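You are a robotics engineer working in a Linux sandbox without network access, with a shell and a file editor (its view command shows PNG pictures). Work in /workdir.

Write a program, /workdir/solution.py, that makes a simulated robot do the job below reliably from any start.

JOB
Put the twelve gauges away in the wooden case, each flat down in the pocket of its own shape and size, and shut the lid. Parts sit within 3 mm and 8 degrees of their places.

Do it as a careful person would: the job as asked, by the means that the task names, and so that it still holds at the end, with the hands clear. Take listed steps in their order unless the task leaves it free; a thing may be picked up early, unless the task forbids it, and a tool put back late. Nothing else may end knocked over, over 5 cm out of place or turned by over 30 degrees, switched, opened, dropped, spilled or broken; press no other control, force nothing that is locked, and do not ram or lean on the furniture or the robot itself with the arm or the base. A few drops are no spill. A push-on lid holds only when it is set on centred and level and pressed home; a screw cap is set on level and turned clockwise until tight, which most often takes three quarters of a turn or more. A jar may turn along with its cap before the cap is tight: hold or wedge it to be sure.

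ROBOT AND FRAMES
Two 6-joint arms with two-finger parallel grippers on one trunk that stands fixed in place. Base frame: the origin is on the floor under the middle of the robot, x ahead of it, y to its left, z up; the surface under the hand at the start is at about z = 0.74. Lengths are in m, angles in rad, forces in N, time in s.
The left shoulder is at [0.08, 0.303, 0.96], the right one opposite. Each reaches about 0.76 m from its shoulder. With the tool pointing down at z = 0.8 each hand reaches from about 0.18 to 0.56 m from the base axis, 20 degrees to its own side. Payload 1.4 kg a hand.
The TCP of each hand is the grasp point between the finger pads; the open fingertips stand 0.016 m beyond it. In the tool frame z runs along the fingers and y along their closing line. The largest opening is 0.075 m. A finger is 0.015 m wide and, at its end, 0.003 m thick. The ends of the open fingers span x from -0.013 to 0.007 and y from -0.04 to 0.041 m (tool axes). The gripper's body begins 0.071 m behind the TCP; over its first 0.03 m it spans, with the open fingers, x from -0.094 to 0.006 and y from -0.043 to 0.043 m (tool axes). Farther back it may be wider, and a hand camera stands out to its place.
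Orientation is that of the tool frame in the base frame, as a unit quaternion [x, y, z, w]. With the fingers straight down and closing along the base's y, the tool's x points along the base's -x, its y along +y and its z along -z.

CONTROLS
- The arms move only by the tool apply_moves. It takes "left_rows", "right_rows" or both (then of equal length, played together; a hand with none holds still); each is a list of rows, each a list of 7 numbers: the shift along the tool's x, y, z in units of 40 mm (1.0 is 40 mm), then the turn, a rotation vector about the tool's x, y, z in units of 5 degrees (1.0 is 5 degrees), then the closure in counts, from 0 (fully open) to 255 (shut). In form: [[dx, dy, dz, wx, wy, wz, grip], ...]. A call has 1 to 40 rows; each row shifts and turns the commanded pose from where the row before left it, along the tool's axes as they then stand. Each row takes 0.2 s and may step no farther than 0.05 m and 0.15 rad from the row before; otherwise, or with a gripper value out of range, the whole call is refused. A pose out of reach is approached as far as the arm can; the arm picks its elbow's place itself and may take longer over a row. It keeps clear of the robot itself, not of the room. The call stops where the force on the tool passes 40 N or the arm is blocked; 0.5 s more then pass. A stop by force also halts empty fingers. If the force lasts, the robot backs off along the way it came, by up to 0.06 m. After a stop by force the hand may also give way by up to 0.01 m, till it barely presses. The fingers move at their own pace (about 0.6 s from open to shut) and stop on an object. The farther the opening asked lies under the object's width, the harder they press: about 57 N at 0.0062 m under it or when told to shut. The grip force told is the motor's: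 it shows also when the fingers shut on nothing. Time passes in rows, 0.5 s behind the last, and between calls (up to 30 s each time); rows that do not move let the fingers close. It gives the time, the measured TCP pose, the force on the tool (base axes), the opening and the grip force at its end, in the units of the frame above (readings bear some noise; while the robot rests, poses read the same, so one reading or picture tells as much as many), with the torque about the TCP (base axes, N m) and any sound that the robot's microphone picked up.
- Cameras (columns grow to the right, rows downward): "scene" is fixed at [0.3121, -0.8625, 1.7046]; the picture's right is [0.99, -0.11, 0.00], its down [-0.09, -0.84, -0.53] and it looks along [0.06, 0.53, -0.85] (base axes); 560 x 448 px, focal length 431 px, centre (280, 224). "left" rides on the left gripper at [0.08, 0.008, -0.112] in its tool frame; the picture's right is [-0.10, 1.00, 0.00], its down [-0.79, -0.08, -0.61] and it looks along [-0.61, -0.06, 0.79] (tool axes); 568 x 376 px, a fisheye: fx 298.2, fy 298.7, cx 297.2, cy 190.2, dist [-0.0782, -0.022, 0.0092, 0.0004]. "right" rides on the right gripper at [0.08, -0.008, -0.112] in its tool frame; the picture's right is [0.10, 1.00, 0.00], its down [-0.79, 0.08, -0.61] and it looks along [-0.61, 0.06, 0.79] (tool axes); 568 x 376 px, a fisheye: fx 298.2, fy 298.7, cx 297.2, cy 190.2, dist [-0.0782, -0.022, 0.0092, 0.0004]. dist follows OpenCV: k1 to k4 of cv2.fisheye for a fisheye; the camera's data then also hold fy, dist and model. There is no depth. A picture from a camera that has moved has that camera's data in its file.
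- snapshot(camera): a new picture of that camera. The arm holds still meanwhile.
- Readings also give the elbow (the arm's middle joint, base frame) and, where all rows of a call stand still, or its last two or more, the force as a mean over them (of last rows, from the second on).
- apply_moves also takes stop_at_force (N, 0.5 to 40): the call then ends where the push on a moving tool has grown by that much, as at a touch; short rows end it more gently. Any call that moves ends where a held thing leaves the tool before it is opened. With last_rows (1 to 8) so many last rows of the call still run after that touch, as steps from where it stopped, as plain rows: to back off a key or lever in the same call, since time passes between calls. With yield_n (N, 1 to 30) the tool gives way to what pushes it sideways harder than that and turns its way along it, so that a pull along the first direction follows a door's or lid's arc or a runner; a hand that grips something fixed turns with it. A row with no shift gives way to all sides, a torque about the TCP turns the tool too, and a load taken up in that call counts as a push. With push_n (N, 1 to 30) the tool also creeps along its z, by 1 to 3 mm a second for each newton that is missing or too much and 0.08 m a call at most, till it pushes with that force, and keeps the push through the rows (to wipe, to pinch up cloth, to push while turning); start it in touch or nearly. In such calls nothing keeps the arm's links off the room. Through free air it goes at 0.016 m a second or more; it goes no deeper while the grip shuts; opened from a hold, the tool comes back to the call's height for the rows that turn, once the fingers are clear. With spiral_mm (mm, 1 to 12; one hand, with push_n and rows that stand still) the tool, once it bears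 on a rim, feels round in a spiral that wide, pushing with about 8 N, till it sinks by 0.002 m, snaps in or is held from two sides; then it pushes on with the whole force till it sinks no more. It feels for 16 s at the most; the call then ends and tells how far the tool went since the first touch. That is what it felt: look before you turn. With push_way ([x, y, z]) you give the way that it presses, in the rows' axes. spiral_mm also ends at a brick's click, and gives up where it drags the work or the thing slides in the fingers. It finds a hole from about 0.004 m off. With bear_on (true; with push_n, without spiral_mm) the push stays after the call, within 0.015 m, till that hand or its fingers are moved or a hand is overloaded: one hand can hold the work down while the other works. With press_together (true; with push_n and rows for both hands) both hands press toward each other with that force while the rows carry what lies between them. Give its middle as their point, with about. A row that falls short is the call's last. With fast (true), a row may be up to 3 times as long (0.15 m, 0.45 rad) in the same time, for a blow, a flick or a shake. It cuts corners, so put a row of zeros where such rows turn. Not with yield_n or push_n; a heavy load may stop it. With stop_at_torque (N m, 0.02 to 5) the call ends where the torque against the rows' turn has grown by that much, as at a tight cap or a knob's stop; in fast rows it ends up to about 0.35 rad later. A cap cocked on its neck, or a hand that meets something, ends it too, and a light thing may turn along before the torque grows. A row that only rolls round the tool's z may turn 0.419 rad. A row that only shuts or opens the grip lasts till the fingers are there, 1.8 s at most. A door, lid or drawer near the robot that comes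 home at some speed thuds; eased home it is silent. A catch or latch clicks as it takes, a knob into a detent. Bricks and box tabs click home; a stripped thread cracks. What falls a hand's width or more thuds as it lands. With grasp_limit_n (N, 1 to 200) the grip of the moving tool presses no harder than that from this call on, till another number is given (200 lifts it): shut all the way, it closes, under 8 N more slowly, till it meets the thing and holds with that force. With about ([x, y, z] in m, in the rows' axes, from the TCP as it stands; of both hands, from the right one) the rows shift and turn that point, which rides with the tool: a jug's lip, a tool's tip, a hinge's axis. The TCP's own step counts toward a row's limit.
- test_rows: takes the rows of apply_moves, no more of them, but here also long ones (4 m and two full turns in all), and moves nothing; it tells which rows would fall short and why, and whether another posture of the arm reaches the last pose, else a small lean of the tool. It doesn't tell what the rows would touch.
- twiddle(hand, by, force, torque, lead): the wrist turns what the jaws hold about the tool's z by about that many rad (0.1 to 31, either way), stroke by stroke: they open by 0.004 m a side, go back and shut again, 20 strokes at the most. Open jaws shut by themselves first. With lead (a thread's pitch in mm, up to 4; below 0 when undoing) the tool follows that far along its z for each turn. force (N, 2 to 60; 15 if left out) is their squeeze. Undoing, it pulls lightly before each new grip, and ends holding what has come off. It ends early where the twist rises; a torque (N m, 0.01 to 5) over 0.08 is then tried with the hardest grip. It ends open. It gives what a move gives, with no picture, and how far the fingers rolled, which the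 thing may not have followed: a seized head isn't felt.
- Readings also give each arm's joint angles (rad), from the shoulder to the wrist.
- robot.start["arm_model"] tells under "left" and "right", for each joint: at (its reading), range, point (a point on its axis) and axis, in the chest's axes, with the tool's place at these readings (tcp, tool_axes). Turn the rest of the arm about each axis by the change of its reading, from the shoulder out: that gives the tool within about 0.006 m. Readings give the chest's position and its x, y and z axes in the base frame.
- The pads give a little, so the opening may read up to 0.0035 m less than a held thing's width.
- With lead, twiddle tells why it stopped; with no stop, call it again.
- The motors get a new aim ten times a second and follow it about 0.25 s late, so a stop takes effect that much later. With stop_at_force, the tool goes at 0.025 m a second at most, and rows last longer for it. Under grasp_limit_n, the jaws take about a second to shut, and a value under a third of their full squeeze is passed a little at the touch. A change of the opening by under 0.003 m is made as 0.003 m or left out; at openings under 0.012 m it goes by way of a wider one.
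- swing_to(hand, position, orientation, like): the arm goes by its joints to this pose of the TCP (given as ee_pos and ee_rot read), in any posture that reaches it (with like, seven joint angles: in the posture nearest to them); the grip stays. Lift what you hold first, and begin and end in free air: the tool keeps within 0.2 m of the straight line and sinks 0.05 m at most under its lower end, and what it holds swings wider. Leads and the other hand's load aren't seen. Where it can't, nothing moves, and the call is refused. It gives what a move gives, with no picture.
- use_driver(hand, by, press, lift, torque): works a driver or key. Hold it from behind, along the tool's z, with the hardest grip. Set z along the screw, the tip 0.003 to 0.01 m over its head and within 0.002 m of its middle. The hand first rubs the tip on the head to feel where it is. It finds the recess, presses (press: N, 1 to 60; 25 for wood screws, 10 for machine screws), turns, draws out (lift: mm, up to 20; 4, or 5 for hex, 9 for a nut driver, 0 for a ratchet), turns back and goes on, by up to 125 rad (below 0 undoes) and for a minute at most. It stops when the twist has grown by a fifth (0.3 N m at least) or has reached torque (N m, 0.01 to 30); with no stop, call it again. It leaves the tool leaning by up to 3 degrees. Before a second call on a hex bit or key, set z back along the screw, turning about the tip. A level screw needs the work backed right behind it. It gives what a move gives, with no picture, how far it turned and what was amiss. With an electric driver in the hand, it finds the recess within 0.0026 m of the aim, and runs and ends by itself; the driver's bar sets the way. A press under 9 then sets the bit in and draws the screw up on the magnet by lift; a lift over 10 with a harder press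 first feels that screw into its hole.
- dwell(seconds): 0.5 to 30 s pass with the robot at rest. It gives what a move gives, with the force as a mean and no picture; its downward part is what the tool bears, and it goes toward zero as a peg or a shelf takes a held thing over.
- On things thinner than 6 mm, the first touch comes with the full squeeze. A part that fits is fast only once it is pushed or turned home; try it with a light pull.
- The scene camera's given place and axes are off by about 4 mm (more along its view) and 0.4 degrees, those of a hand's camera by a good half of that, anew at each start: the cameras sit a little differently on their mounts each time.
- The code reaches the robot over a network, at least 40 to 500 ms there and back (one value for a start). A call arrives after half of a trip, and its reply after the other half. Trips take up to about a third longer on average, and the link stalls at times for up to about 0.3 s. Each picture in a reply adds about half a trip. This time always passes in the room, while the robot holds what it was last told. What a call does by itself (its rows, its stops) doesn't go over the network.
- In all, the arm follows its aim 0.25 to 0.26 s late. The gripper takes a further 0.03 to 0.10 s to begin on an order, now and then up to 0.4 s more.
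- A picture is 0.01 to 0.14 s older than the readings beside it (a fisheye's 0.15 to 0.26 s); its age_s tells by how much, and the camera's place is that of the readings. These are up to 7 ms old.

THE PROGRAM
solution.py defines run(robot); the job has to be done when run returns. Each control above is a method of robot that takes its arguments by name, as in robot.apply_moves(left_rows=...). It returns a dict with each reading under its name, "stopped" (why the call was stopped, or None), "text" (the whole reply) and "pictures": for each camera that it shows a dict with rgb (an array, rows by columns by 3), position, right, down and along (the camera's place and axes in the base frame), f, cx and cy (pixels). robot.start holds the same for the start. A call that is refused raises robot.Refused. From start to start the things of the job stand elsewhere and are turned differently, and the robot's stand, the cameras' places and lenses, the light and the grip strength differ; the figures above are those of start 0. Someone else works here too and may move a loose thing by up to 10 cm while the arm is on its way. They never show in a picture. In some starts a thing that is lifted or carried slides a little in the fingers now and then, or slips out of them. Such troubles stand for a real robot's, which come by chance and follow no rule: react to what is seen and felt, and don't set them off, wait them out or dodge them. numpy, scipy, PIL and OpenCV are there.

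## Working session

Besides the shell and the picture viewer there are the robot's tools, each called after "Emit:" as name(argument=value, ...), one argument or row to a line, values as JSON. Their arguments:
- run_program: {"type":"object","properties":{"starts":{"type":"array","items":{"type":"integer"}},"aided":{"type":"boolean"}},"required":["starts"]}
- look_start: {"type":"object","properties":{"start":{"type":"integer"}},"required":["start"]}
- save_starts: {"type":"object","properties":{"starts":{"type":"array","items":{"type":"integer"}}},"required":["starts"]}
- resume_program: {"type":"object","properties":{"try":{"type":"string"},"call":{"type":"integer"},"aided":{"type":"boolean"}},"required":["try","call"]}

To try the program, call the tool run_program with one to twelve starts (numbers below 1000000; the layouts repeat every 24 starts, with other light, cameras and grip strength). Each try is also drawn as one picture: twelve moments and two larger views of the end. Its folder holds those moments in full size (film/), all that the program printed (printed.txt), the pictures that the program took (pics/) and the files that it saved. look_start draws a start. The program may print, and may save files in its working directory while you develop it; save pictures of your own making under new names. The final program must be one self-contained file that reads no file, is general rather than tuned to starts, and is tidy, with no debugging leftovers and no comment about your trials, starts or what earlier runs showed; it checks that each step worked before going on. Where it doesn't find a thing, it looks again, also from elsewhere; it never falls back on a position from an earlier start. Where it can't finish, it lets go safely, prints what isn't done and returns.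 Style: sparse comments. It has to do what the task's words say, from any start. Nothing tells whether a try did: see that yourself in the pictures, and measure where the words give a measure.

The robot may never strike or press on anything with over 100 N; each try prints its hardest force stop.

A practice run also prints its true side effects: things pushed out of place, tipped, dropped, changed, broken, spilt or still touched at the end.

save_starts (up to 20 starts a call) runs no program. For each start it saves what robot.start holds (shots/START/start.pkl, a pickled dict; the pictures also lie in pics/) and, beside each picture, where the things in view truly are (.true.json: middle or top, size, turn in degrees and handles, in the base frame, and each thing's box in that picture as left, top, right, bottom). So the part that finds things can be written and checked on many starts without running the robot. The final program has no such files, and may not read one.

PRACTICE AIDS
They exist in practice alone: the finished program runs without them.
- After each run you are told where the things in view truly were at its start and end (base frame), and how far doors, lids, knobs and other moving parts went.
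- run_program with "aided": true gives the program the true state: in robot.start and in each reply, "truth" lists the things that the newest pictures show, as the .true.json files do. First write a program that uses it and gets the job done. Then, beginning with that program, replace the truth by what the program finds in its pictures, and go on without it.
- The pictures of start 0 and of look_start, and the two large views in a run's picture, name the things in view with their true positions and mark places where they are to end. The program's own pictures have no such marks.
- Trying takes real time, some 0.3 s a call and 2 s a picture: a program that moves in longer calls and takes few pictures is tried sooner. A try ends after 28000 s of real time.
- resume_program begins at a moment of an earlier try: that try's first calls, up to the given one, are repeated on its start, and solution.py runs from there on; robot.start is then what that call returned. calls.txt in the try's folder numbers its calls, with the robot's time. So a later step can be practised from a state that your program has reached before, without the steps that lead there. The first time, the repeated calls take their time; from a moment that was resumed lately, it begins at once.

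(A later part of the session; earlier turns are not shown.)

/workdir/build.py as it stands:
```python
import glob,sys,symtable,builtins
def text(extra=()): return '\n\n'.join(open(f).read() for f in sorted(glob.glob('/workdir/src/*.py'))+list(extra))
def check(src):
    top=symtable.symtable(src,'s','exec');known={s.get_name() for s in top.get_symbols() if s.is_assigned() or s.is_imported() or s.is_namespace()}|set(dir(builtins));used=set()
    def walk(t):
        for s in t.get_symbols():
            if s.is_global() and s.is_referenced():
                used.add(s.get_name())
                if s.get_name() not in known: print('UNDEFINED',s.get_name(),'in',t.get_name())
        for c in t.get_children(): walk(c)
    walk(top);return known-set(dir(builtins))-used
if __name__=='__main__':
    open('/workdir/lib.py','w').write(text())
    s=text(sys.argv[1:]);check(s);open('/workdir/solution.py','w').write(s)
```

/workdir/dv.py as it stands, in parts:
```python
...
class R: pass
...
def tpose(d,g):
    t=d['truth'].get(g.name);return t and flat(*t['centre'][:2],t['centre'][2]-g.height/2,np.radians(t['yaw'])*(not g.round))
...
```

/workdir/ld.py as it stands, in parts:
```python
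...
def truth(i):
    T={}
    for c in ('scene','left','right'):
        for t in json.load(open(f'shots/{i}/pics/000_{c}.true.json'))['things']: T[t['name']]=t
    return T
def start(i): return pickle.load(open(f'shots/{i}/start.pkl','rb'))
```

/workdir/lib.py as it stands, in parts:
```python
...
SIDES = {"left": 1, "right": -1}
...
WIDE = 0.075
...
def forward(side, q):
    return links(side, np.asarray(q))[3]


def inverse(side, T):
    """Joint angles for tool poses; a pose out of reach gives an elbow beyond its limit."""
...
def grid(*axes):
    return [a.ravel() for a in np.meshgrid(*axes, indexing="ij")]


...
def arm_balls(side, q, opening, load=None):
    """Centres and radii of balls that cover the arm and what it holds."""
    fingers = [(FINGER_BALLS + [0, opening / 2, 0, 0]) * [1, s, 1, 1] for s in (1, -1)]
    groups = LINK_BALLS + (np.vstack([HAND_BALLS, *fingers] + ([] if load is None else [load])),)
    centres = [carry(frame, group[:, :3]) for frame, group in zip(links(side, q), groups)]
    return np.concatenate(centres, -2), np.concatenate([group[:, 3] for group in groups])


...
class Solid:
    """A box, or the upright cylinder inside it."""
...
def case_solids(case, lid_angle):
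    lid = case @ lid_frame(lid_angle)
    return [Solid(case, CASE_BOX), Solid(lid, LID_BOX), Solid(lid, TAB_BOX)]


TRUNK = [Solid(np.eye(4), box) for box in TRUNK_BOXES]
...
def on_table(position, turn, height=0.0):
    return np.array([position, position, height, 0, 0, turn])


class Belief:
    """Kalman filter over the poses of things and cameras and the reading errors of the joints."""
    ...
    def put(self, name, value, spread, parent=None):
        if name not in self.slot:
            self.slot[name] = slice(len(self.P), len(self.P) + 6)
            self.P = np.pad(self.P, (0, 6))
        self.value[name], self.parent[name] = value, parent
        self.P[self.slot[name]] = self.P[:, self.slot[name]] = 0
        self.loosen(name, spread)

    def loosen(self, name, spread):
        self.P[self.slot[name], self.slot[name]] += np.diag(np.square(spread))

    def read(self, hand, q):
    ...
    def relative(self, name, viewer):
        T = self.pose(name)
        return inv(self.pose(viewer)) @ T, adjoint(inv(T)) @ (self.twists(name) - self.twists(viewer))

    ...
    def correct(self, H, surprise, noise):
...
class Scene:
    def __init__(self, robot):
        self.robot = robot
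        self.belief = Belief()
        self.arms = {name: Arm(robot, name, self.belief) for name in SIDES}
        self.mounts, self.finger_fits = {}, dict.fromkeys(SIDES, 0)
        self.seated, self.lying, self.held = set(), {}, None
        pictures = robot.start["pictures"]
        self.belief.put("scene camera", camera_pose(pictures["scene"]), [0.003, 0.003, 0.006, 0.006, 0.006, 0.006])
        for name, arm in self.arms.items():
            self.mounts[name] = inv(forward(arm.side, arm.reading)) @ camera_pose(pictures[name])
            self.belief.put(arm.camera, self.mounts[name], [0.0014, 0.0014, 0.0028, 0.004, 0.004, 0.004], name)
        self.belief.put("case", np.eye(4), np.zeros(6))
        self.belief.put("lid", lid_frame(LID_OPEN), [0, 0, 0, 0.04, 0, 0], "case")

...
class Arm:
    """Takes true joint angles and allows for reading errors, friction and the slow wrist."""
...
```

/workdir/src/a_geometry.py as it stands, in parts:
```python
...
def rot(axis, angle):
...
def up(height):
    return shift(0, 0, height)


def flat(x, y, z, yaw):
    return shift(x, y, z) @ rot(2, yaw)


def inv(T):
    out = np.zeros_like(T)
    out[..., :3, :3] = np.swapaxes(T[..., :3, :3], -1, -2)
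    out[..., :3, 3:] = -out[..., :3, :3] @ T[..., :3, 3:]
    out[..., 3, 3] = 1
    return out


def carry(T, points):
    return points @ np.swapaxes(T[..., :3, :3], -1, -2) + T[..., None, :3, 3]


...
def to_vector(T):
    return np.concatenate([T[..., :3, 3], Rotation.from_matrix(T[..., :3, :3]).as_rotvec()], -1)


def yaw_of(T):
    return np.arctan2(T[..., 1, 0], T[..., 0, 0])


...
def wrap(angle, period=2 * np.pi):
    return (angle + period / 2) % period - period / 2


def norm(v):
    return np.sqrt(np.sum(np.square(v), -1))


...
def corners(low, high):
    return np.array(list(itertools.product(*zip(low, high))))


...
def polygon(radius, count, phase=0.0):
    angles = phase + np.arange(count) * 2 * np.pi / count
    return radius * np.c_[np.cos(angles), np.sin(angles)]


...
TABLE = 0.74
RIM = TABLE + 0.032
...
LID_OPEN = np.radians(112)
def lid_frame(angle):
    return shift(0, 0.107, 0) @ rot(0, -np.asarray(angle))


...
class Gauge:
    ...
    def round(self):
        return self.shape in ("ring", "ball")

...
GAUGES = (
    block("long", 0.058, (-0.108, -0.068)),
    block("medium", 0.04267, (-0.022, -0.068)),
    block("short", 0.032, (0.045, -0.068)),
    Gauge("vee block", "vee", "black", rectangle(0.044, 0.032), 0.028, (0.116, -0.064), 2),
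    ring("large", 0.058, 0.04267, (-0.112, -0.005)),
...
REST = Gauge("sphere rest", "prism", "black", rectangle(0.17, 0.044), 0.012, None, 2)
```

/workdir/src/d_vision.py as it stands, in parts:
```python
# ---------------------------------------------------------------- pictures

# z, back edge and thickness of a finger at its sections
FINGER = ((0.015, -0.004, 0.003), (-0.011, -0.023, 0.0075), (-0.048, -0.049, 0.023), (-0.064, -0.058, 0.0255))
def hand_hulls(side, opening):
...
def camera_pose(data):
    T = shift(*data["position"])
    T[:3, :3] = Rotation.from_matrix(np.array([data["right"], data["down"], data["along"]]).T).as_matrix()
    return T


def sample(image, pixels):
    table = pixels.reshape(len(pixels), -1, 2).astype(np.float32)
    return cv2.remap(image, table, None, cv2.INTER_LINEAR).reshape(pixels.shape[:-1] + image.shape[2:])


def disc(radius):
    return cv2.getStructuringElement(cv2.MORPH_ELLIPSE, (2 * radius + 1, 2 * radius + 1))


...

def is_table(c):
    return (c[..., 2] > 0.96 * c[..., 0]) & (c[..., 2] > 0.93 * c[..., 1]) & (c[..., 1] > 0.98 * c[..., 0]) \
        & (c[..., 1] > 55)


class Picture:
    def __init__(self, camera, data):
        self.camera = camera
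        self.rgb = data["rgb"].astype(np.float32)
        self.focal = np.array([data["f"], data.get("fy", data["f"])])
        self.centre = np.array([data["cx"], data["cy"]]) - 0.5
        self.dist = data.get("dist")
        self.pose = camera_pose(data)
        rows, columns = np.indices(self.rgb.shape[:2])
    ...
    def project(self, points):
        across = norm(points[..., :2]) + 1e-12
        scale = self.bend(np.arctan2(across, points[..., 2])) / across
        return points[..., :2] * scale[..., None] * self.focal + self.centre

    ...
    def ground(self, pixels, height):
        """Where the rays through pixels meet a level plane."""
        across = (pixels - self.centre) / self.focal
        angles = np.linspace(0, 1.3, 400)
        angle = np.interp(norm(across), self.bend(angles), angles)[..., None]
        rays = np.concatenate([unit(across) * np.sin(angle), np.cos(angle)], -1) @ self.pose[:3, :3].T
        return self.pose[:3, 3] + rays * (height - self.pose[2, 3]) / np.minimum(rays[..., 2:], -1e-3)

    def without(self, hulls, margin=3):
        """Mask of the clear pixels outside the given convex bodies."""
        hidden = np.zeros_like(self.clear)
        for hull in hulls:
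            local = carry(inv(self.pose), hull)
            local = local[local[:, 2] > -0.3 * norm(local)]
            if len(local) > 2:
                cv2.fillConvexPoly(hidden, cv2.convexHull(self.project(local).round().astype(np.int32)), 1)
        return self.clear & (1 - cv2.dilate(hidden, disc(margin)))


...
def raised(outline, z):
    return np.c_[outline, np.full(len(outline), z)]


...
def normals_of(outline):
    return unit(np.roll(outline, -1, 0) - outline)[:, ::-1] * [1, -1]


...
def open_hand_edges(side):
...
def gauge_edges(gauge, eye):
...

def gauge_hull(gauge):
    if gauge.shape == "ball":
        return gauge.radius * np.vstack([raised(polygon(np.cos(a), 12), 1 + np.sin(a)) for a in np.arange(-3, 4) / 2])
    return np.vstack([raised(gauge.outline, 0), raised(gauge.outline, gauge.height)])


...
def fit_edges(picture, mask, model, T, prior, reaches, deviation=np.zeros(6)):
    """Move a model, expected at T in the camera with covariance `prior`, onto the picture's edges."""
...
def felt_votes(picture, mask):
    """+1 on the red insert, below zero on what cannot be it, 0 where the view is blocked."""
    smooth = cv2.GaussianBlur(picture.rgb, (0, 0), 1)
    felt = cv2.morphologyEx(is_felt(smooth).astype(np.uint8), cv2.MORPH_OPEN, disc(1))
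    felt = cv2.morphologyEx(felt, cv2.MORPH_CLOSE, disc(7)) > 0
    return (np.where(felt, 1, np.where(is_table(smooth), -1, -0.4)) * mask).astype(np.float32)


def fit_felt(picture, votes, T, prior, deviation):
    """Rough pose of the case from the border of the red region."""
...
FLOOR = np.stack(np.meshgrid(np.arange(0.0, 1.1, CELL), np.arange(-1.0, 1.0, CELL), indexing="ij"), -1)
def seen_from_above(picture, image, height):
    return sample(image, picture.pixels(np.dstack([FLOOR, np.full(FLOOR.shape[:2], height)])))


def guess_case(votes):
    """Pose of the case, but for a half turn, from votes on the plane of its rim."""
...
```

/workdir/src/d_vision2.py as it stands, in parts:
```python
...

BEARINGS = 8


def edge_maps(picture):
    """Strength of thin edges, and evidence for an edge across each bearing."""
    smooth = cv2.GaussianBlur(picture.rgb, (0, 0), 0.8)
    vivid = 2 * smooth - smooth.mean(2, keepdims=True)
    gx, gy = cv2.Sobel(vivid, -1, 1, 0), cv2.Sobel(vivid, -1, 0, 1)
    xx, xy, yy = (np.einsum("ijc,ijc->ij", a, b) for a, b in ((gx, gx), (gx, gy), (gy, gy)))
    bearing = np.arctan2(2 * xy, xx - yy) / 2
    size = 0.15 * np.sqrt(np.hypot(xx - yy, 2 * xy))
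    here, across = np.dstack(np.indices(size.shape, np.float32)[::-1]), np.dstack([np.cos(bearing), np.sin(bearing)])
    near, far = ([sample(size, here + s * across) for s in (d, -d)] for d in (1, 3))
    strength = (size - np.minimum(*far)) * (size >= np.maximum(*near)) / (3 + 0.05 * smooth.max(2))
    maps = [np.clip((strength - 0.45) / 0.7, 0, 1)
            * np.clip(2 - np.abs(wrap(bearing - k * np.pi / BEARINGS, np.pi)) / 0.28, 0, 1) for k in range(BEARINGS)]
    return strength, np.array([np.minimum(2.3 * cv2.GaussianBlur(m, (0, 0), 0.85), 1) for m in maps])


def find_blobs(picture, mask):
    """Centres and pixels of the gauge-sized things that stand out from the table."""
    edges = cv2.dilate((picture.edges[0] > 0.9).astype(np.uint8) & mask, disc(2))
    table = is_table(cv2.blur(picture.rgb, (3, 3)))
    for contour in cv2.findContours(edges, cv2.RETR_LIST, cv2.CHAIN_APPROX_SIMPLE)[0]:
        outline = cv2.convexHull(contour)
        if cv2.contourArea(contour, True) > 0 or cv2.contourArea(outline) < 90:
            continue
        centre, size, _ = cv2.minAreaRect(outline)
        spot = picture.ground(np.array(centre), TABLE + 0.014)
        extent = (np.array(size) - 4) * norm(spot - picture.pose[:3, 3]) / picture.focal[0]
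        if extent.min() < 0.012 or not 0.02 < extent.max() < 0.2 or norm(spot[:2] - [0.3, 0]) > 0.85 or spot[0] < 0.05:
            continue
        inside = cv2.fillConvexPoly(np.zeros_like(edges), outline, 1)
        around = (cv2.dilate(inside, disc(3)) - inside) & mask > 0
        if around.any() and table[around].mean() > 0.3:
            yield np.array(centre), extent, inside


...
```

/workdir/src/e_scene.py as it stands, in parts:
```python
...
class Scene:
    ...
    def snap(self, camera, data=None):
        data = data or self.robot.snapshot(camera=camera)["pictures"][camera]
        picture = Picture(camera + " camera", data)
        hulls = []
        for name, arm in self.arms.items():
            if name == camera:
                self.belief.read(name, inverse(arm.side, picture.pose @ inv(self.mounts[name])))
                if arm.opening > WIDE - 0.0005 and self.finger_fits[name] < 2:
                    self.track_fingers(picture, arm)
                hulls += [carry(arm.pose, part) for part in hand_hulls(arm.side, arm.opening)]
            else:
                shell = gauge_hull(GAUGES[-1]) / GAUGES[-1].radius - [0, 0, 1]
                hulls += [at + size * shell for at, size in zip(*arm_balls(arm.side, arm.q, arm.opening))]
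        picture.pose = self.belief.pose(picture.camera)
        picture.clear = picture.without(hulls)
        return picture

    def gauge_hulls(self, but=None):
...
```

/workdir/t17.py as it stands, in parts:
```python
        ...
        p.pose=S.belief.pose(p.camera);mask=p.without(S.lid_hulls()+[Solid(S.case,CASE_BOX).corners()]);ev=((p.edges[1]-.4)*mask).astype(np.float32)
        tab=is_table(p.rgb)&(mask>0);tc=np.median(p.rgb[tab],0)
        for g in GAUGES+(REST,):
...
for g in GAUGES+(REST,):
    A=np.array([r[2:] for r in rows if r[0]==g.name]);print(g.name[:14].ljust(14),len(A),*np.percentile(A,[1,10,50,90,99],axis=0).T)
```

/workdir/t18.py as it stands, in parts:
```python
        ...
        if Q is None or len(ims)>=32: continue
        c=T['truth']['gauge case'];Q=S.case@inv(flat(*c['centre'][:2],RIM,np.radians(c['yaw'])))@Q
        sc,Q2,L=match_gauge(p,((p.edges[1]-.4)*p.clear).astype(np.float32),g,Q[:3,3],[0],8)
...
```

View /workdir/v/m.png

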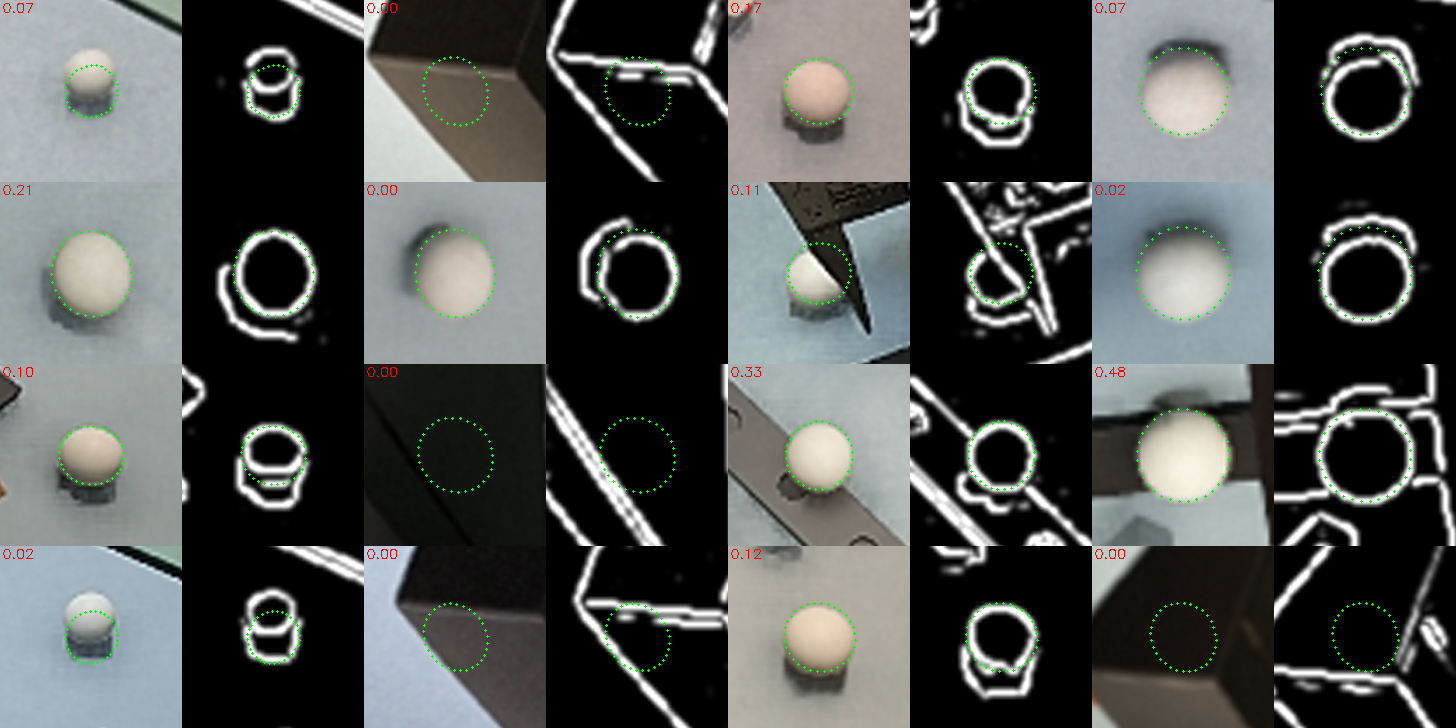

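```bash
cd /workdir && python3 - <<'E'
s=open('src/d_vision.py').read()
a=s.index("def is_table");b=s.index("class Picture")
s=s[:a]+'''def is_table(c):
    r, g, b = np.moveaxis(c / TABLE_COLOUR, -1, 0)
    return (b > 0.87 * r) & (b > 0.92 * g) & (r + b > 1.83 * g) & (g > 0.4)


'''+s[b:]
s=s.replace("# z, back edge","TABLE_COLOUR = np.array([160, 172, 180], np.float32)\n# z, back edge")
s=s.replace('''    def without(self''','''    def balance(self):
        """Take out cast and exposure, going by the pale table top ahead of the robot."""
        pixels = self.pixels(np.stack(grid(np.arange(0.22, 0.8, 0.01), np.arange(-0.55, 0.5, 0.01), TABLE), -1))[None]
        colours = sample(cv2.blur(self.rgb, (5, 5)), pixels)[sample(self.clear, pixels) > 0]
        colours = colours[(colours[:, 2] > 0.7 * colours[:, 0]) & (colours[:, 2] > 60)]
        if len(colours) > 100:
            self.rgb *= TABLE_COLOUR / np.median(colours[colours[:, 2] >= np.median(colours[:, 2])], 0)

    def without(self''')
open('src/d_vision.py','w').write(s)
s=open('src/e_scene.py').read()
s=s.replace("        picture.clear = picture.without(hulls)\n","        picture.clear = picture.without(hulls)\n        picture.balance()\n")
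open('src/e_scene.py','w').write(s)
s=open('src/d_vision2.py').read()
s=s.replace("vivid = 2 * smooth - smooth.mean(2, keepdims=True)","vivid = 2.5 * smooth - 1.5 * smooth.mean(2, keepdims=True)").replace("np.minimum(2.3 * cv2.GaussianBlur(m, (0, 0), 0.85), 1)","np.minimum(3.3 * cv2.GaussianBlur(m, (0, 0), 1.1), 1)")
open('src/d_vision2.py','w').write(s)
s=open('t17.py').read()
s=s.replace("tc=np.median(p.rgb[tab],0)","tc=TABLE_COLOUR").replace("[1,10,50,90,99]","[2,10,50,90,98]")
open('t17.py','w').write(s)
E
python3 build.py; python3 t17.py | tr -s ' '
```

```text
UNDEFINED clamped in pick
UNDEFINED log in insert
score/len | v25 | v50 | y30 | y60 (pct 1,10,50,90,99)
long gauge blo 98 [0.18 0.26 0.4 0.47 0.5 ] [0.42 0.49 0.64 1.11 1.22] [0.5 0.58 0.79 1.26 1.43] [-0.11 -0.06 0.02 0.11 0.16] [0. 0.06 0.12 0.2 0.24]
medium gauge b 83 [0.2 0.24 0.36 0.42 0.49] [0.39 0.47 0.53 0.68 1.06] [0.46 0.51 0.6 1.09 1.44] [-0.15 -0.08 -0.03 0.09 0.12] [-0. 0.03 0.12 0.19 0.21]
short gauge bl 89 [0.12 0.27 0.35 0.46 0.5 ] [0.38 0.44 0.61 0.79 1.1 ] [0.46 0.52 0.71 1.31 1.46] [-0.14 -0.09 0. 0.1 0.14] [-0.02 0.06 0.12 0.22 0.26]
vee block 91 [0.17 0.26 0.34 0.44 0.47] [0.03 0.05 0.13 0.2 0.22] [0.06 0.1 0.18 0.28 0.32] [-0.4 -0.31 -0.16 0.01 0.08] [-0.12 -0.08 0.02 0.13 0.18]
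large ring gau 71 [0.19 0.23 0.34 0.44 0.51] [0.02 0.03 0.07 0.27 0.38] [0.03 0.06 0.1 0.3 0.45] [-0.41 -0.32 -0.13 0.07 0.18] [-0.21 -0.16 -0.03 0.11 0.21]
medium ring ga 93 [0.07 0.28 0.37 0.48 0.52] [0.03 0.04 0.1 0.22 0.46] [0.07 0.09 0.15 0.41 0.56] [-0.33 -0.24 -0.09 0.03 0.06] [-0.14 -0.08 0. 0.08 0.13]
small ring gau 86 [0.21 0.24 0.33 0.43 0.46] [0. 0.03 0.06 0.25 0.37] [0.04 0.06 0.1 0.33 0.48] [-0.46 -0.26 -0.15 0.06 0.17] [-0.17 -0.09 -0.02 0.14 0.2 ]
hexagon gauge 88 [0.1 0.24 0.38 0.45 0.49] [0.43 0.52 0.62 1.33 1.56] [0.54 0.6 0.81 1.39 1.57] [-0.13 -0.08 0.02 0.13 0.18] [0.03 0.07 0.13 0.21 0.26]
angle gauge 89 [0.18 0.21 0.31 0.43 0.48] [0.27 0.31 0.37 0.46 1.4 ] [0.3 0.34 0.41 0.75 1.42] [0.21 0.4 0.61 0.7 0.73] [0.22 0.55 0.76 0.8 0.83]
large master s 92 [0.03 0.1 0.28 0.43 0.56] [0.47 0.6 0.95 1.12 1.24] [0.68 0.87 1.09 1.22 1.35] [-0.01 0.08 0.14 0.2 0.22] [0.09 0.12 0.16 0.23 0.24]
medium master 80 [0.06 0.19 0.31 0.45 0.53] [0.39 0.45 0.53 0.61 0.67] [0.45 0.51 0.57 0.68 0.73] [-0.07 -0.03 0.03 0.1 0.13] [0.03 0.08 0.11 0.14 0.19]
small master s 95 [0.25 0.4 0.48 0.52 0.54] [0.27 0.29 0.35 0.41 0.51] [0.32 0.33 0.41 0.48 0.58] [0.39 0.5 0.61 0.7 0.73] [0.51 0.66 0.79 0.84 0.84]
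sphere rest 77 [0.15 0.23 0.44 0.54 0.55] [0.13 0.17 0.25 0.46 0.58] [0.18 0.21 0.3 0.53 0.63] [0.03 0.06 0.11 0.16 0.21] [0.08 0.1 0.14 0.21 0.24]
```

```bash
cd /workdir && python3 - <<'E'
s=open('src/d_vision2.py').read()
s=s[:s.index("def find_blobs")]+'''def finish_maps(picture):
    """Evidence for each finish, from the colour beside that of the table nearby."""
    smooth = cv2.blur(picture.rgb, (3, 3))
    bare = is_table(smooth) & (cv2.dilate((picture.edges[0] > 0.9).astype(np.uint8), disc(5)) == 0)
    bare = bare.astype(np.float32)[..., None]
    nearby = (cv2.blur(smooth * bare, (61, 61)) + 0.01 * TABLE_COLOUR) / (cv2.blur(bare, (61, 61))[..., None] + 0.01)
    colour = smooth / nearby
    light, warm = colour.mean(2), (colour[..., 0] - colour[..., 2]) / (colour[..., 0] + 0.1)
    distinct = np.maximum(np.maximum(np.abs(light - 0.97) / 0.15, np.abs(warm) / 0.06) - 1, -0.5)
    return np.clip([np.minimum((0.52 - light) / 0.15, (0.4 - warm) / 0.1),
                    np.maximum((warm - 0.31) / 0.12, np.minimum((light - 1.3) / 0.1, 0)),
                    np.min([(light - 0.72) / 0.15, (warm - 0.05) / 0.05, (0.38 - warm) / 0.1], 0),
                    np.min([(light - 0.3) / 0.1, (0.36 - warm) / 0.08, distinct], 0)], -1, 1)


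def gauge_evidence(picture, mask):
    return (np.concatenate([picture.edges[1] - 0.45, finish_maps(picture)]) * mask).astype(np.float32)


def silhouette(picture, gauge, pose):
    outline = cv2.convexHull(picture.pixels(carry(pose, gauge_hull(gauge))).round().astype(np.int32))
    return cv2.fillConvexPoly(np.zeros_like(picture.clear), outline, 1) > 0


@dataclass
class Match:
    gauge: Gauge
    pose: np.ndarray
    score: float
    share: float


def match_gauge(picture, evidence, gauge, spot, yaws, reach):
    """The best place for a gauge within `reach` pixels of a spot."""
    stride, best = 1 + (reach > 6) + (reach > 40), (-np.inf,)
    windows = np.lib.stride_tricks.sliding_window_view(evidence, (2 * reach + 1,) * 2, (1, 2))[..., ::stride, ::stride]
    middle = np.array([spot]) + [0, 0, gauge.height / 2]
    centre = picture.pixels(middle)[0]
    for yaw in yaws:
        T = inv(picture.pose) @ flat(*spot, yaw)
        edges = gauge_edges(gauge, inv(T)[:3, 3])
        tails, heads = picture.project(carry(T, edges[:, :3] + np.multiply.outer([-1, 1], edges[:, 3:6])))
        bearings = np.round(np.arctan2(*(heads - tails).T * [[1], [-1]]) * BEARINGS / np.pi).astype(int) % BEARINGS
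        lengths = edges[:, 9] * norm(heads - tails) * norm(T[:3, 3]) / picture.focal[0]
        rim, pixels = np.flatnonzero(edges[:, 9] == 1), (heads + tails) / 2
        inward = 0.82 if gauge.bore else np.resize([0.8, 0.45], len(rim))[:, None]
        pixels = np.vstack([pixels, centre + inward * (pixels[rim] - centre)])
        layers = np.r_[bearings, np.full(len(rim), BEARINGS + FINISHES.index(gauge.finish))]
        u, v = np.clip(np.round(pixels).astype(int) - reach, 0, np.array(windows.shape[2:0:-1]) - 1).T
        scores = np.einsum("n,nij->ij", np.r_[lengths, 0.3 * lengths[rim]].astype(np.float32), windows[layers, v, u])
        if scores.max() > best[0]:
            best = scores.max(), lengths.sum(), yaw, np.array(np.unravel_index(scores.argmax(), scores.shape)[::-1])
    score, length, yaw, offset = best
    spot = (*picture.ground(centre + stride * offset - reach, middle[0, 2])[:2], spot[2])
    if stride > 1 and score > 0:
        return match_gauge(picture, evidence, gauge, spot, [0] if gauge.round else yaw + np.array([-0.06, 0, 0.06]), 3)
    return Match(gauge, flat(*spot, yaw), score, score / length)


def edge_directions(picture, pixels):
    """The main directions, on the table, of the edges through some pixels."""
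    bearing = picture.edges[2][pixels[:, 1], pixels[:, 0]]
    along = picture.ground(pixels + np.c_[-np.sin(bearing), np.cos(bearing)], TABLE) - picture.ground(pixels, TABLE)
    angles = np.radians(np.arange(180))
    votes = np.exp(-(wrap(np.arctan2(along[:, 1], along[:, 0]) - angles[:, None], np.pi) / 0.1) ** 2).sum(1)
    peaks = votes * (votes >= np.roll(votes, 1)) * (votes > np.roll(votes, -1))
    return angles[np.argsort(-peaks)[:3]]


def likely_yaws(gauge, directions):
    yaws = [0.0] if gauge.round else []
    for yaw in [] if gauge.round else np.add.outer(directions, np.arange(4) * np.pi / 2).ravel():
        if np.all(np.abs(wrap(yaw - np.array(yaws), 2 * np.pi / gauge.turns)) > 0.06):
            yaws.append(yaw)
    return yaws


def on_rest(rest, point):
    return np.all(np.abs(carry(inv(rest), point[None])[0, :2]) < REST.outline[2])


def recognise(picture, evidence, busy, wanted):
    """For each thing that stands out from the table, the gauges it may be, best first."""
    count, labels = cv2.connectedComponents(cv2.dilate(busy, disc(3)))
    rows, columns = np.nonzero(busy)
    matches = []
    for label in range(1, count):
        pixels = np.c_[columns, rows][labels[rows, columns] == label]
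        centre, size, _ = cv2.minAreaRect(pixels)
        spot = picture.ground(np.array(centre), TABLE + 0.014) - [0, 0, 0.014]
        sight = picture.pose[:3, 3] - spot
        scale = picture.focal[0] / norm(sight)
        if min(size) < 0.008 * scale or not 0.018 < max(size) / scale < 0.33 or sight[2] < 0.35 * norm(sight):
            continue
        reach = int(min(max(0.02 * scale, max(size) / 2 - 0.012 * scale, 7), 130))
        directions = edge_directions(picture, pixels)
        matches += [match_gauge(picture, evidence, gauge, spot, likely_yaws(gauge, directions), reach)
                    for gauge in wanted if gauge is not REST or max(size) > 0.06 * scale]
    things, shapes = [], []
    for match in sorted(matches, key=lambda m: -m.score):
        if match.share < 0.1:
            continue
        shape = silhouette(picture, match.gauge, match.pose)
        rivals = [thing for thing, other in zip(things, shapes) if np.sum(shape & other) > 0.3 * np.sum(shape)]
        if match.gauge.shape == "ball" and match.share > 0.4 and any(thing[0].gauge is REST for thing in rivals):
            middle = (match.pose @ up(match.gauge.radius))[None, :3, 3]
            spot = picture.ground(picture.pixels(middle)[0], middle[0, 2] + 0.01) - [0, 0, match.gauge.radius]
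            if any(on_rest(thing[0].pose, spot) for thing in rivals if thing[0].gauge is REST):
                match = match_gauge(picture, evidence, match.gauge, spot, [0], 3)
            rivals = [thing for thing in rivals if thing[0].gauge is not REST]
        if rivals and norm((rivals[0][0].pose - match.pose)[:2, 3]) < 0.02:
            rivals[0].append(match)
        elif not rivals and match.share > 0.25:
            things.append([match])
            shapes.append(shape)
    return things
'''
s=s.replace("BEARINGS = 8\n",'BEARINGS = 8\nFINISHES = ("black", "brass", "white", "steel")\n').replace("for m in maps])\n","for m in maps]), bearing\n").replace("Strength of thin edges, and evidence for an edge across each bearing.","Strength of thin edges, evidence for an edge across each of some bearings, and the edges' own bearings.")
open('src/d_vision2.py','w').write(s)
E
cat > src/e_scene.py <<'E'
# ---------------------------------------------------------------- what is where

@dataclass(eq=False)
class Find:
    """Something on the table, with the evidence for each gauge that it may be."""
    votes: dict
    poses: dict
    weight: float = 0.0
    sharpest: float = 0.0

    @property
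    def best(self):
        return max(self.votes, key=self.votes.get)

    @property
    def place(self):
        return self.poses[self.best][:3, 3]

    def add(self, matches, weight):
        for match in {match.gauge: match for match in reversed(matches)}.values():
            self.votes[match.gauge] = self.votes.get(match.gauge, 0) + weight * match.score
            if weight > 0.7 * self.sharpest or match.gauge not in self.poses:
                self.poses[match.gauge] = match.pose
        self.weight += weight
        self.sharpest = max(self.sharpest, weight)


class Scene:
    def __init__(self, robot):
        self.robot = robot
        self.belief = Belief()
        self.arms = {name: Arm(robot, name, self.belief) for name in SIDES}
        self.mounts, self.finger_fits = {}, dict.fromkeys(SIDES, 0)
        self.finds, self.lying, self.seated, self.held = [], {}, set(), None
        self.table_votes, self.table = np.zeros(FLOOR.shape[:2]), None
        pictures = robot.start["pictures"]
        self.belief.put("scene camera", camera_pose(pictures["scene"]), [0.003, 0.003, 0.006, 0.005, 0.005, 0.005])
        for name, arm in self.arms.items():
            self.mounts[name] = inv(forward(arm.side, arm.reading)) @ camera_pose(pictures[name])
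            self.belief.put(arm.camera, self.mounts[name], [0.0014, 0.0014, 0.0028, 0.004, 0.004, 0.004], name)
        self.belief.put("case", np.eye(4), np.zeros(6))
        self.belief.put("lid", lid_frame(LID_OPEN), [0, 0, 0, 0.04, 0, 0], "case")

    @property
    def case(self):
        return self.belief.pose("case")

    @property
    def lid_angle(self):
        lid = self.belief.value["lid"]
        return np.arctan2(lid[1, 2], lid[1, 1])

    def poses(self):
        return {**self.lying, **{gauge: self.case @ gauge.seat for gauge in GAUGES if gauge in self.seated}}

    def solids(self, but=None):
        return case_solids(self.case, self.lid_angle) + [
            Solid(pose, gauge.box, gauge.round) for gauge, pose in self.poses().items() if gauge is not but]

    def gauge_hulls(self, but=()):
        poses = self.poses() | ({self.held: self.belief.pose("gauge")} if self.held else {})
        return [carry(pose, gauge_hull(gauge)) for gauge, pose in poses.items() if gauge not in but]

    def lid_hulls(self):
        return list(carry(self.belief.pose("lid"), np.array(lid_hulls())))

    def case_hulls(self):
        tiles = [corners((x - 0.055, y - 0.0525, -0.032), (x + 0.055, y + 0.0525, 0))
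                 for x in (-0.11, 0, 0.11) for y in (-0.0525, 0.0525)]
        return list(carry(self.case, np.array(tiles))) + self.lid_hulls()

    def snap(self, camera, data=None):
        data = data or self.robot.snapshot(camera=camera)["pictures"][camera]
        picture = Picture(camera + " camera", data)
        hulls = []
        for name, arm in self.arms.items():
            if name == camera:
                self.belief.read(name, inverse(arm.side, picture.pose @ inv(self.mounts[name])))
                if arm.opening > WIDE - 0.0005 and self.finger_fits[name] < 2:
                    self.track_fingers(picture, arm)
                hulls += [carry(arm.pose, part) for part in hand_hulls(arm.side, arm.opening)]
            else:
                hulls += [at + size * BALL for at, size in zip(*arm_balls(arm.side, arm.q, arm.opening))]
        if camera == "scene":
            hulls += [solid.corners() for solid in TRUNK]
        picture.pose = self.belief.pose(picture.camera)
        picture.clear = picture.without(hulls)
        picture.balance()
        return picture

    def expect(self, picture, name):
        T, H = self.belief.relative(name, picture.camera)
        return T, H @ self.belief.P @ H.T

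    def accept(self, picture, name, fit, slack=np.zeros((6, 6))):
        H = self.belief.relative(name, picture.camera)[1]
        self.belief.correct(fit.root @ H, fit.evidence, np.eye(6) + fit.root @ slack @ fit.root.T)
        picture.pose = self.belief.pose(picture.camera)

    def track_fingers(self, picture, arm):
        edges = open_hand_edges(arm.side)
        fit = fit_edges(picture, picture.clear, lambda eye: edges, *self.expect(picture, arm.name), (18, 10, 6, 3, 2))
        if fit.share > 0.8:
            self.accept(picture, arm.name, fit)
            self.finger_fits[arm.name] += 1

    def fit_case(self, picture):
        T, prior = self.expect(picture, "case")
        mask = picture.without(self.gauge_hulls() + self.lid_hulls())
        fit = fit_edges(picture, mask, case_edges, T, prior, (8, 4, 2.5, 2))
        if fit.share < 0.7 and fit.visible > 30:
            votes = felt_votes(picture, picture.clear)
            for first in np.random.default_rng(0).multivariate_normal(np.zeros(6), prior, 4) * np.c_[:4] / 2:
                rough = fit_felt(picture, votes, T, prior, first)
                again = fit_edges(picture, picture.clear, case_edges, T, prior, (8, 6, 4, 2.5, 2), rough)
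                fit = max(fit, again, key=lambda f: f.matched * f.share)
                if fit.share > 0.7:
                    break
        return fit

    def track_case(self, picture):
        fit = self.fit_case(picture)
        good = fit.matched > 35 and fit.share > 0.5
        if good:
            self.accept(picture, "case", fit)
        return good

    def find_case(self, pictures):
        guess = guess_case(sum(seen_from_above(p, felt_votes(p, p.clear), RIM) for p in pictures))
        scores = []
        for pose in (guess, guess @ rot(2, np.pi)):
            self.belief.put("case", pose, on_table(0.03, 0.15))
            scores.append(sum(self.fit_case(picture).matched for picture in pictures))
        self.belief.put("case", guess @ rot(2, np.pi * np.argmax(scores)), on_table(0.03, 0.15))
        return any([self.track_case(picture) for picture in pictures])

    def fit_gauge(self, picture, gauge, reaches=(5, 3, 2, 1.5), doubt=np.zeros(6), guess=None):
        eye, pose = picture.pose[:3, 3], self.belief.pose("gauge")
        hulls = [] if self.held else self.gauge_hulls([gauge]) + self.case_hulls()
        mask = picture.without([hull for hull in hulls if norm(hull - eye).min() < norm(pose[:3, 3] - eye)])
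        T, prior = self.expect(picture, "gauge")
        return fit_edges(picture, mask, functools.partial(gauge_edges, gauge), T, prior + np.diag(np.square(doubt)),
                         reaches, to_vector(inv(pose) @ (pose if guess is None else guess)))

    def accept_gauge(self, picture, fit):
        sight = inv(self.expect(picture, "gauge")[0])[:3, 3]
        slack = np.diag(np.square([0.0002] * 3 + [0.012] * 3))
        slack[:3, :3] += 0.02 ** 2 * np.outer(sight, sight)
        self.accept(picture, "gauge", fit, slack)

    def track_gauge(self, picture, gauge, guess=None):
        fit = self.fit_gauge(picture, gauge, guess=guess)
        good = fit.share > 0.5 and fit.matched > 5
        if good:
            self.accept_gauge(picture, fit)
        return good

    def look(self, arm):
        picture = self.snap(arm.name)
        self.track_case(picture)
        if self.held:
            self.belief.loosen("gauge", [0.0002] * 3 + [0.003] * 3)
            self.track_gauge(picture, self.held)
        return picture

    def map_table(self, picture, mask):
        smooth = cv2.blur(picture.rgb, (3, 3))
        votes = np.where(is_table(smooth), smooth[..., 2] > 0.7 * TABLE_COLOUR[2], -0.7) * mask
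        eye = picture.pose[:3, 3]
        steep = norm(FLOOR - eye[:2]) < 2 * (eye[2] - TABLE)
        self.table_votes += seen_from_above(picture, votes.astype(np.float32), TABLE) * steep
        region = cv2.morphologyEx((self.table_votes > 0.3).astype(np.uint8), cv2.MORPH_OPEN, disc(3))
        labels = cv2.connectedComponents(region)[1]
        beside_case = labels[(norm(FLOOR - self.case[:2, 3]) < 0.25) & (labels > 0)]
        if len(beside_case):
            hull = cv2.convexHull(FLOOR[np.isin(labels, beside_case)].astype(np.float32))
            self.table = cv2.approxPolyDP(hull, 0.005, True)[:, 0].astype(float)

    def inset(self, points):
        """How far points lie inside the table's edge."""
        return np.min(np.sum((self.table - points[..., None, :2]) * normals_of(self.table), -1), -1)

    def survey(self, picture):
        """Bring the list of things on the table up to date with a picture."""
        picture.pose = self.belief.pose(picture.camera)
        mask = picture.without(self.case_hulls() + self.gauge_hulls(self.lying))
        self.map_table(picture, mask)
        busy = (picture.edges[0] > 0.9) & mask
        rows, columns = np.nonzero(busy)
        self.finds = [find for find in self.finds if not seen_bare(picture, mask, busy, find)]
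        busy[rows, columns] = self.inset(picture.ground(np.c_[columns, rows], TABLE)) > 0.012
        wanted = [gauge for gauge in (*GAUGES, REST) if gauge not in self.seated and gauge is not self.held]
        for matches in recognise(picture, gauge_evidence(picture, mask), busy, wanted):
            best = matches[0]
            near = [find for find in self.finds if (find.best is REST) == (best.gauge is REST)
                    and norm(find.place[:2] - best.pose[:2, 3]) < max(0.024, best.gauge.radius)]
            if not near:
                self.finds.append(Find({}, {}))
            visible = mask[silhouette(picture, best.gauge, best.pose)].mean()
            weight = best.share * visible ** 4 / max(norm((picture.pose - best.pose)[:3, 3]), 0.15) * picture.focal[0]
            (near or self.finds)[-1].add(matches, weight / 1000)
        self.name_finds(wanted)

    def name_finds(self, wanted):
        votes = np.array([[find.votes.get(gauge, 0) / (find.weight + 0.1) for gauge in wanted] for find in self.finds])
        self.lying = {}
        for row, column in zip(*linear_sum_assignment(votes.reshape(-1, len(wanted)), True)):
            if votes[row, column] > 0.7 * votes[row].max():
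                self.lying[wanted[column]] = self.finds[row].poses[wanted[column]]


def seen_bare(picture, mask, busy, find):
    shape = cv2.dilate(silhouette(picture, find.best, find.poses[find.best]).astype(np.uint8), disc(3)) > 0
    return shape.sum() > 250 and mask[shape].mean() > 0.85 and busy[shape].sum() < 0.5 * np.sqrt(shape.sum())
E
python3 - <<'E'
s=open('/workdir/src/d_vision.py').read()
s=s.replace('''        return gauge.radius * np.vstack([raised(polygon(np.cos(a), 12), 1 + np.sin(a)) for a in np.arange(-3, 4) / 2])''','''        return gauge.radius * (BALL + [0, 0, 1])''')
s=s.replace("def gauge_hull(gauge):","BALL = np.vstack([raised(polygon(np.cos(angle), 12), np.sin(angle)) for angle in np.arange(-3, 4) / 2])\n\n\ndef gauge_hull(gauge):")
open('/workdir/src/d_vision.py','w').write(s)
E
cat > t19.py <<'E'
from dv import *;from ld import *
ab=lambda g:''.join(w[0] for w in g.name.split())
def report(S,T):
    c=T['gauge case'];A=S.case@inv(flat(*c['centre'][:2],RIM,np.radians(c['yaw'])));out=[];n=0
    for g in GAUGES+(REST,):
        Q=tpose(dict(truth=T),g)
        if g in S.seated or g is S.held: continue
        if g not in S.lying: out.append('-'+ab(g));continue
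        if Q is None: out.append('?'+ab(g));continue
        Q=A@Q;d=norm((Q-S.lying[g])[:3,3])*1e3;y=0 if g.round else abs(np.degrees(wrap(yaw_of(Q)-yaw_of(S.lying[g]),2*np.pi/g.turns)))
        if d>12 or y>10: out.append('!%s %.0fmm %.0fdeg'%(ab(g),d,y))
        else: n+=1
    return n,len(S.finds)-len(S.lying),' '.join(out)
if __name__=='__main__':
  for i in map(int,sys.argv[1:]) if sys.argv[1:] else range(40):
    r=R();r.start=start(i);S=Scene(r);P=[S.snap(c,r.start['pictures'][c]) for c in('scene','left','right')];S.find_case(P);t=time.time()
    for p in P:
        if S.fit_case(p).share>.5: S.survey(p)
    print(i,*report(S,truth(i)),'%.1fs'%(time.time()-t),sorted(np.round(cv2.minAreaRect(S.table.astype(np.float32))[1],2).tolist()))
E
python3 build.py; python3 t19.py
```

```text
UNDEFINED clamped in pick
UNDEFINED log in insert
0 10 1 -vb -lms ?sr 1.2s [0.7, 1.14]
1 12 1 !mgb 417mm 33deg 1.5s [0.69, 1.19]
2 12 1 -lrg 1.7s [0.7, 1.19]
3 13 2  1.5s [0.7, 1.16]
4 10 0 -vb -srg -ag 1.4s [0.69, 0.91]
5 12 0 !lms 19mm 0deg 1.3s [0.69, 1.19]
6 13 1  1.3s [0.69, 1.19]
7 13 0  1.6s [0.7, 1.19]
8 11 1 -ag !lms 26mm 0deg 1.4s [0.7, 1.19]
9 9 0 !sgb 338mm 6deg -lrg -srg !mms 752mm 0deg 1.3s [0.66, 1.08]
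10 13 0  1.5s [0.69, 1.19]
11 13 0  1.5s [0.69, 1.19]
12 10 0 -mrg -lms !mms 146mm 0deg 1.0s [0.69, 1.19]
13 12 2 !mgb 536mm 16deg 1.3s [0.7, 1.19]
14 12 0 -ag 1.4s [0.68, 1.19]
15 12 1 ?sr 1.5s [0.69, 1.2]
16 11 1 -lms ?sr 1.4s [0.69, 1.19]
17 13 1  1.7s [0.7, 1.19]
18 13 0  1.2s [0.69, 1.19]
19 12 0 ?sr 1.5s [0.69, 1.19]
20 10 2 -srg !lms 16mm 0deg !sr 47mm 0deg 1.4s [0.69, 1.17]/workdir/lib.py:1120: RuntimeWarning: Mean of empty slice.
  visible = mask[silhouette(picture, best.gauge, best.pose)].mean()
numpy/_core/_methods.py:144: RuntimeWarning: invalid value encountered in scalar divide
  ret = ret.dtype.type(ret / rcount)
Traceback (most recent call last):
  File "/workdir/t19.py", line 18, in <module>
    if S.fit_case(p).share>.5: S.survey(p)
                               ~~~~~~~~^^^
  File "/workdir/lib.py", line 1123, in survey
    self.name_finds(wanted)
    ~~~~~~~~~~~~~~~^^^^^^^^
  File "/workdir/lib.py", line 1128, in name_finds
    for row, column in zip(*linear_sum_assignment(votes.reshape(-1, len(wanted)), True)):
                            ~~~~~~~~~~~~~~~~~~~~~^^^^^^^^^^^^^^^^^^^^^^^^^^^^^^^^^^^^^^
ValueError: matrix contains invalid numeric entries
```

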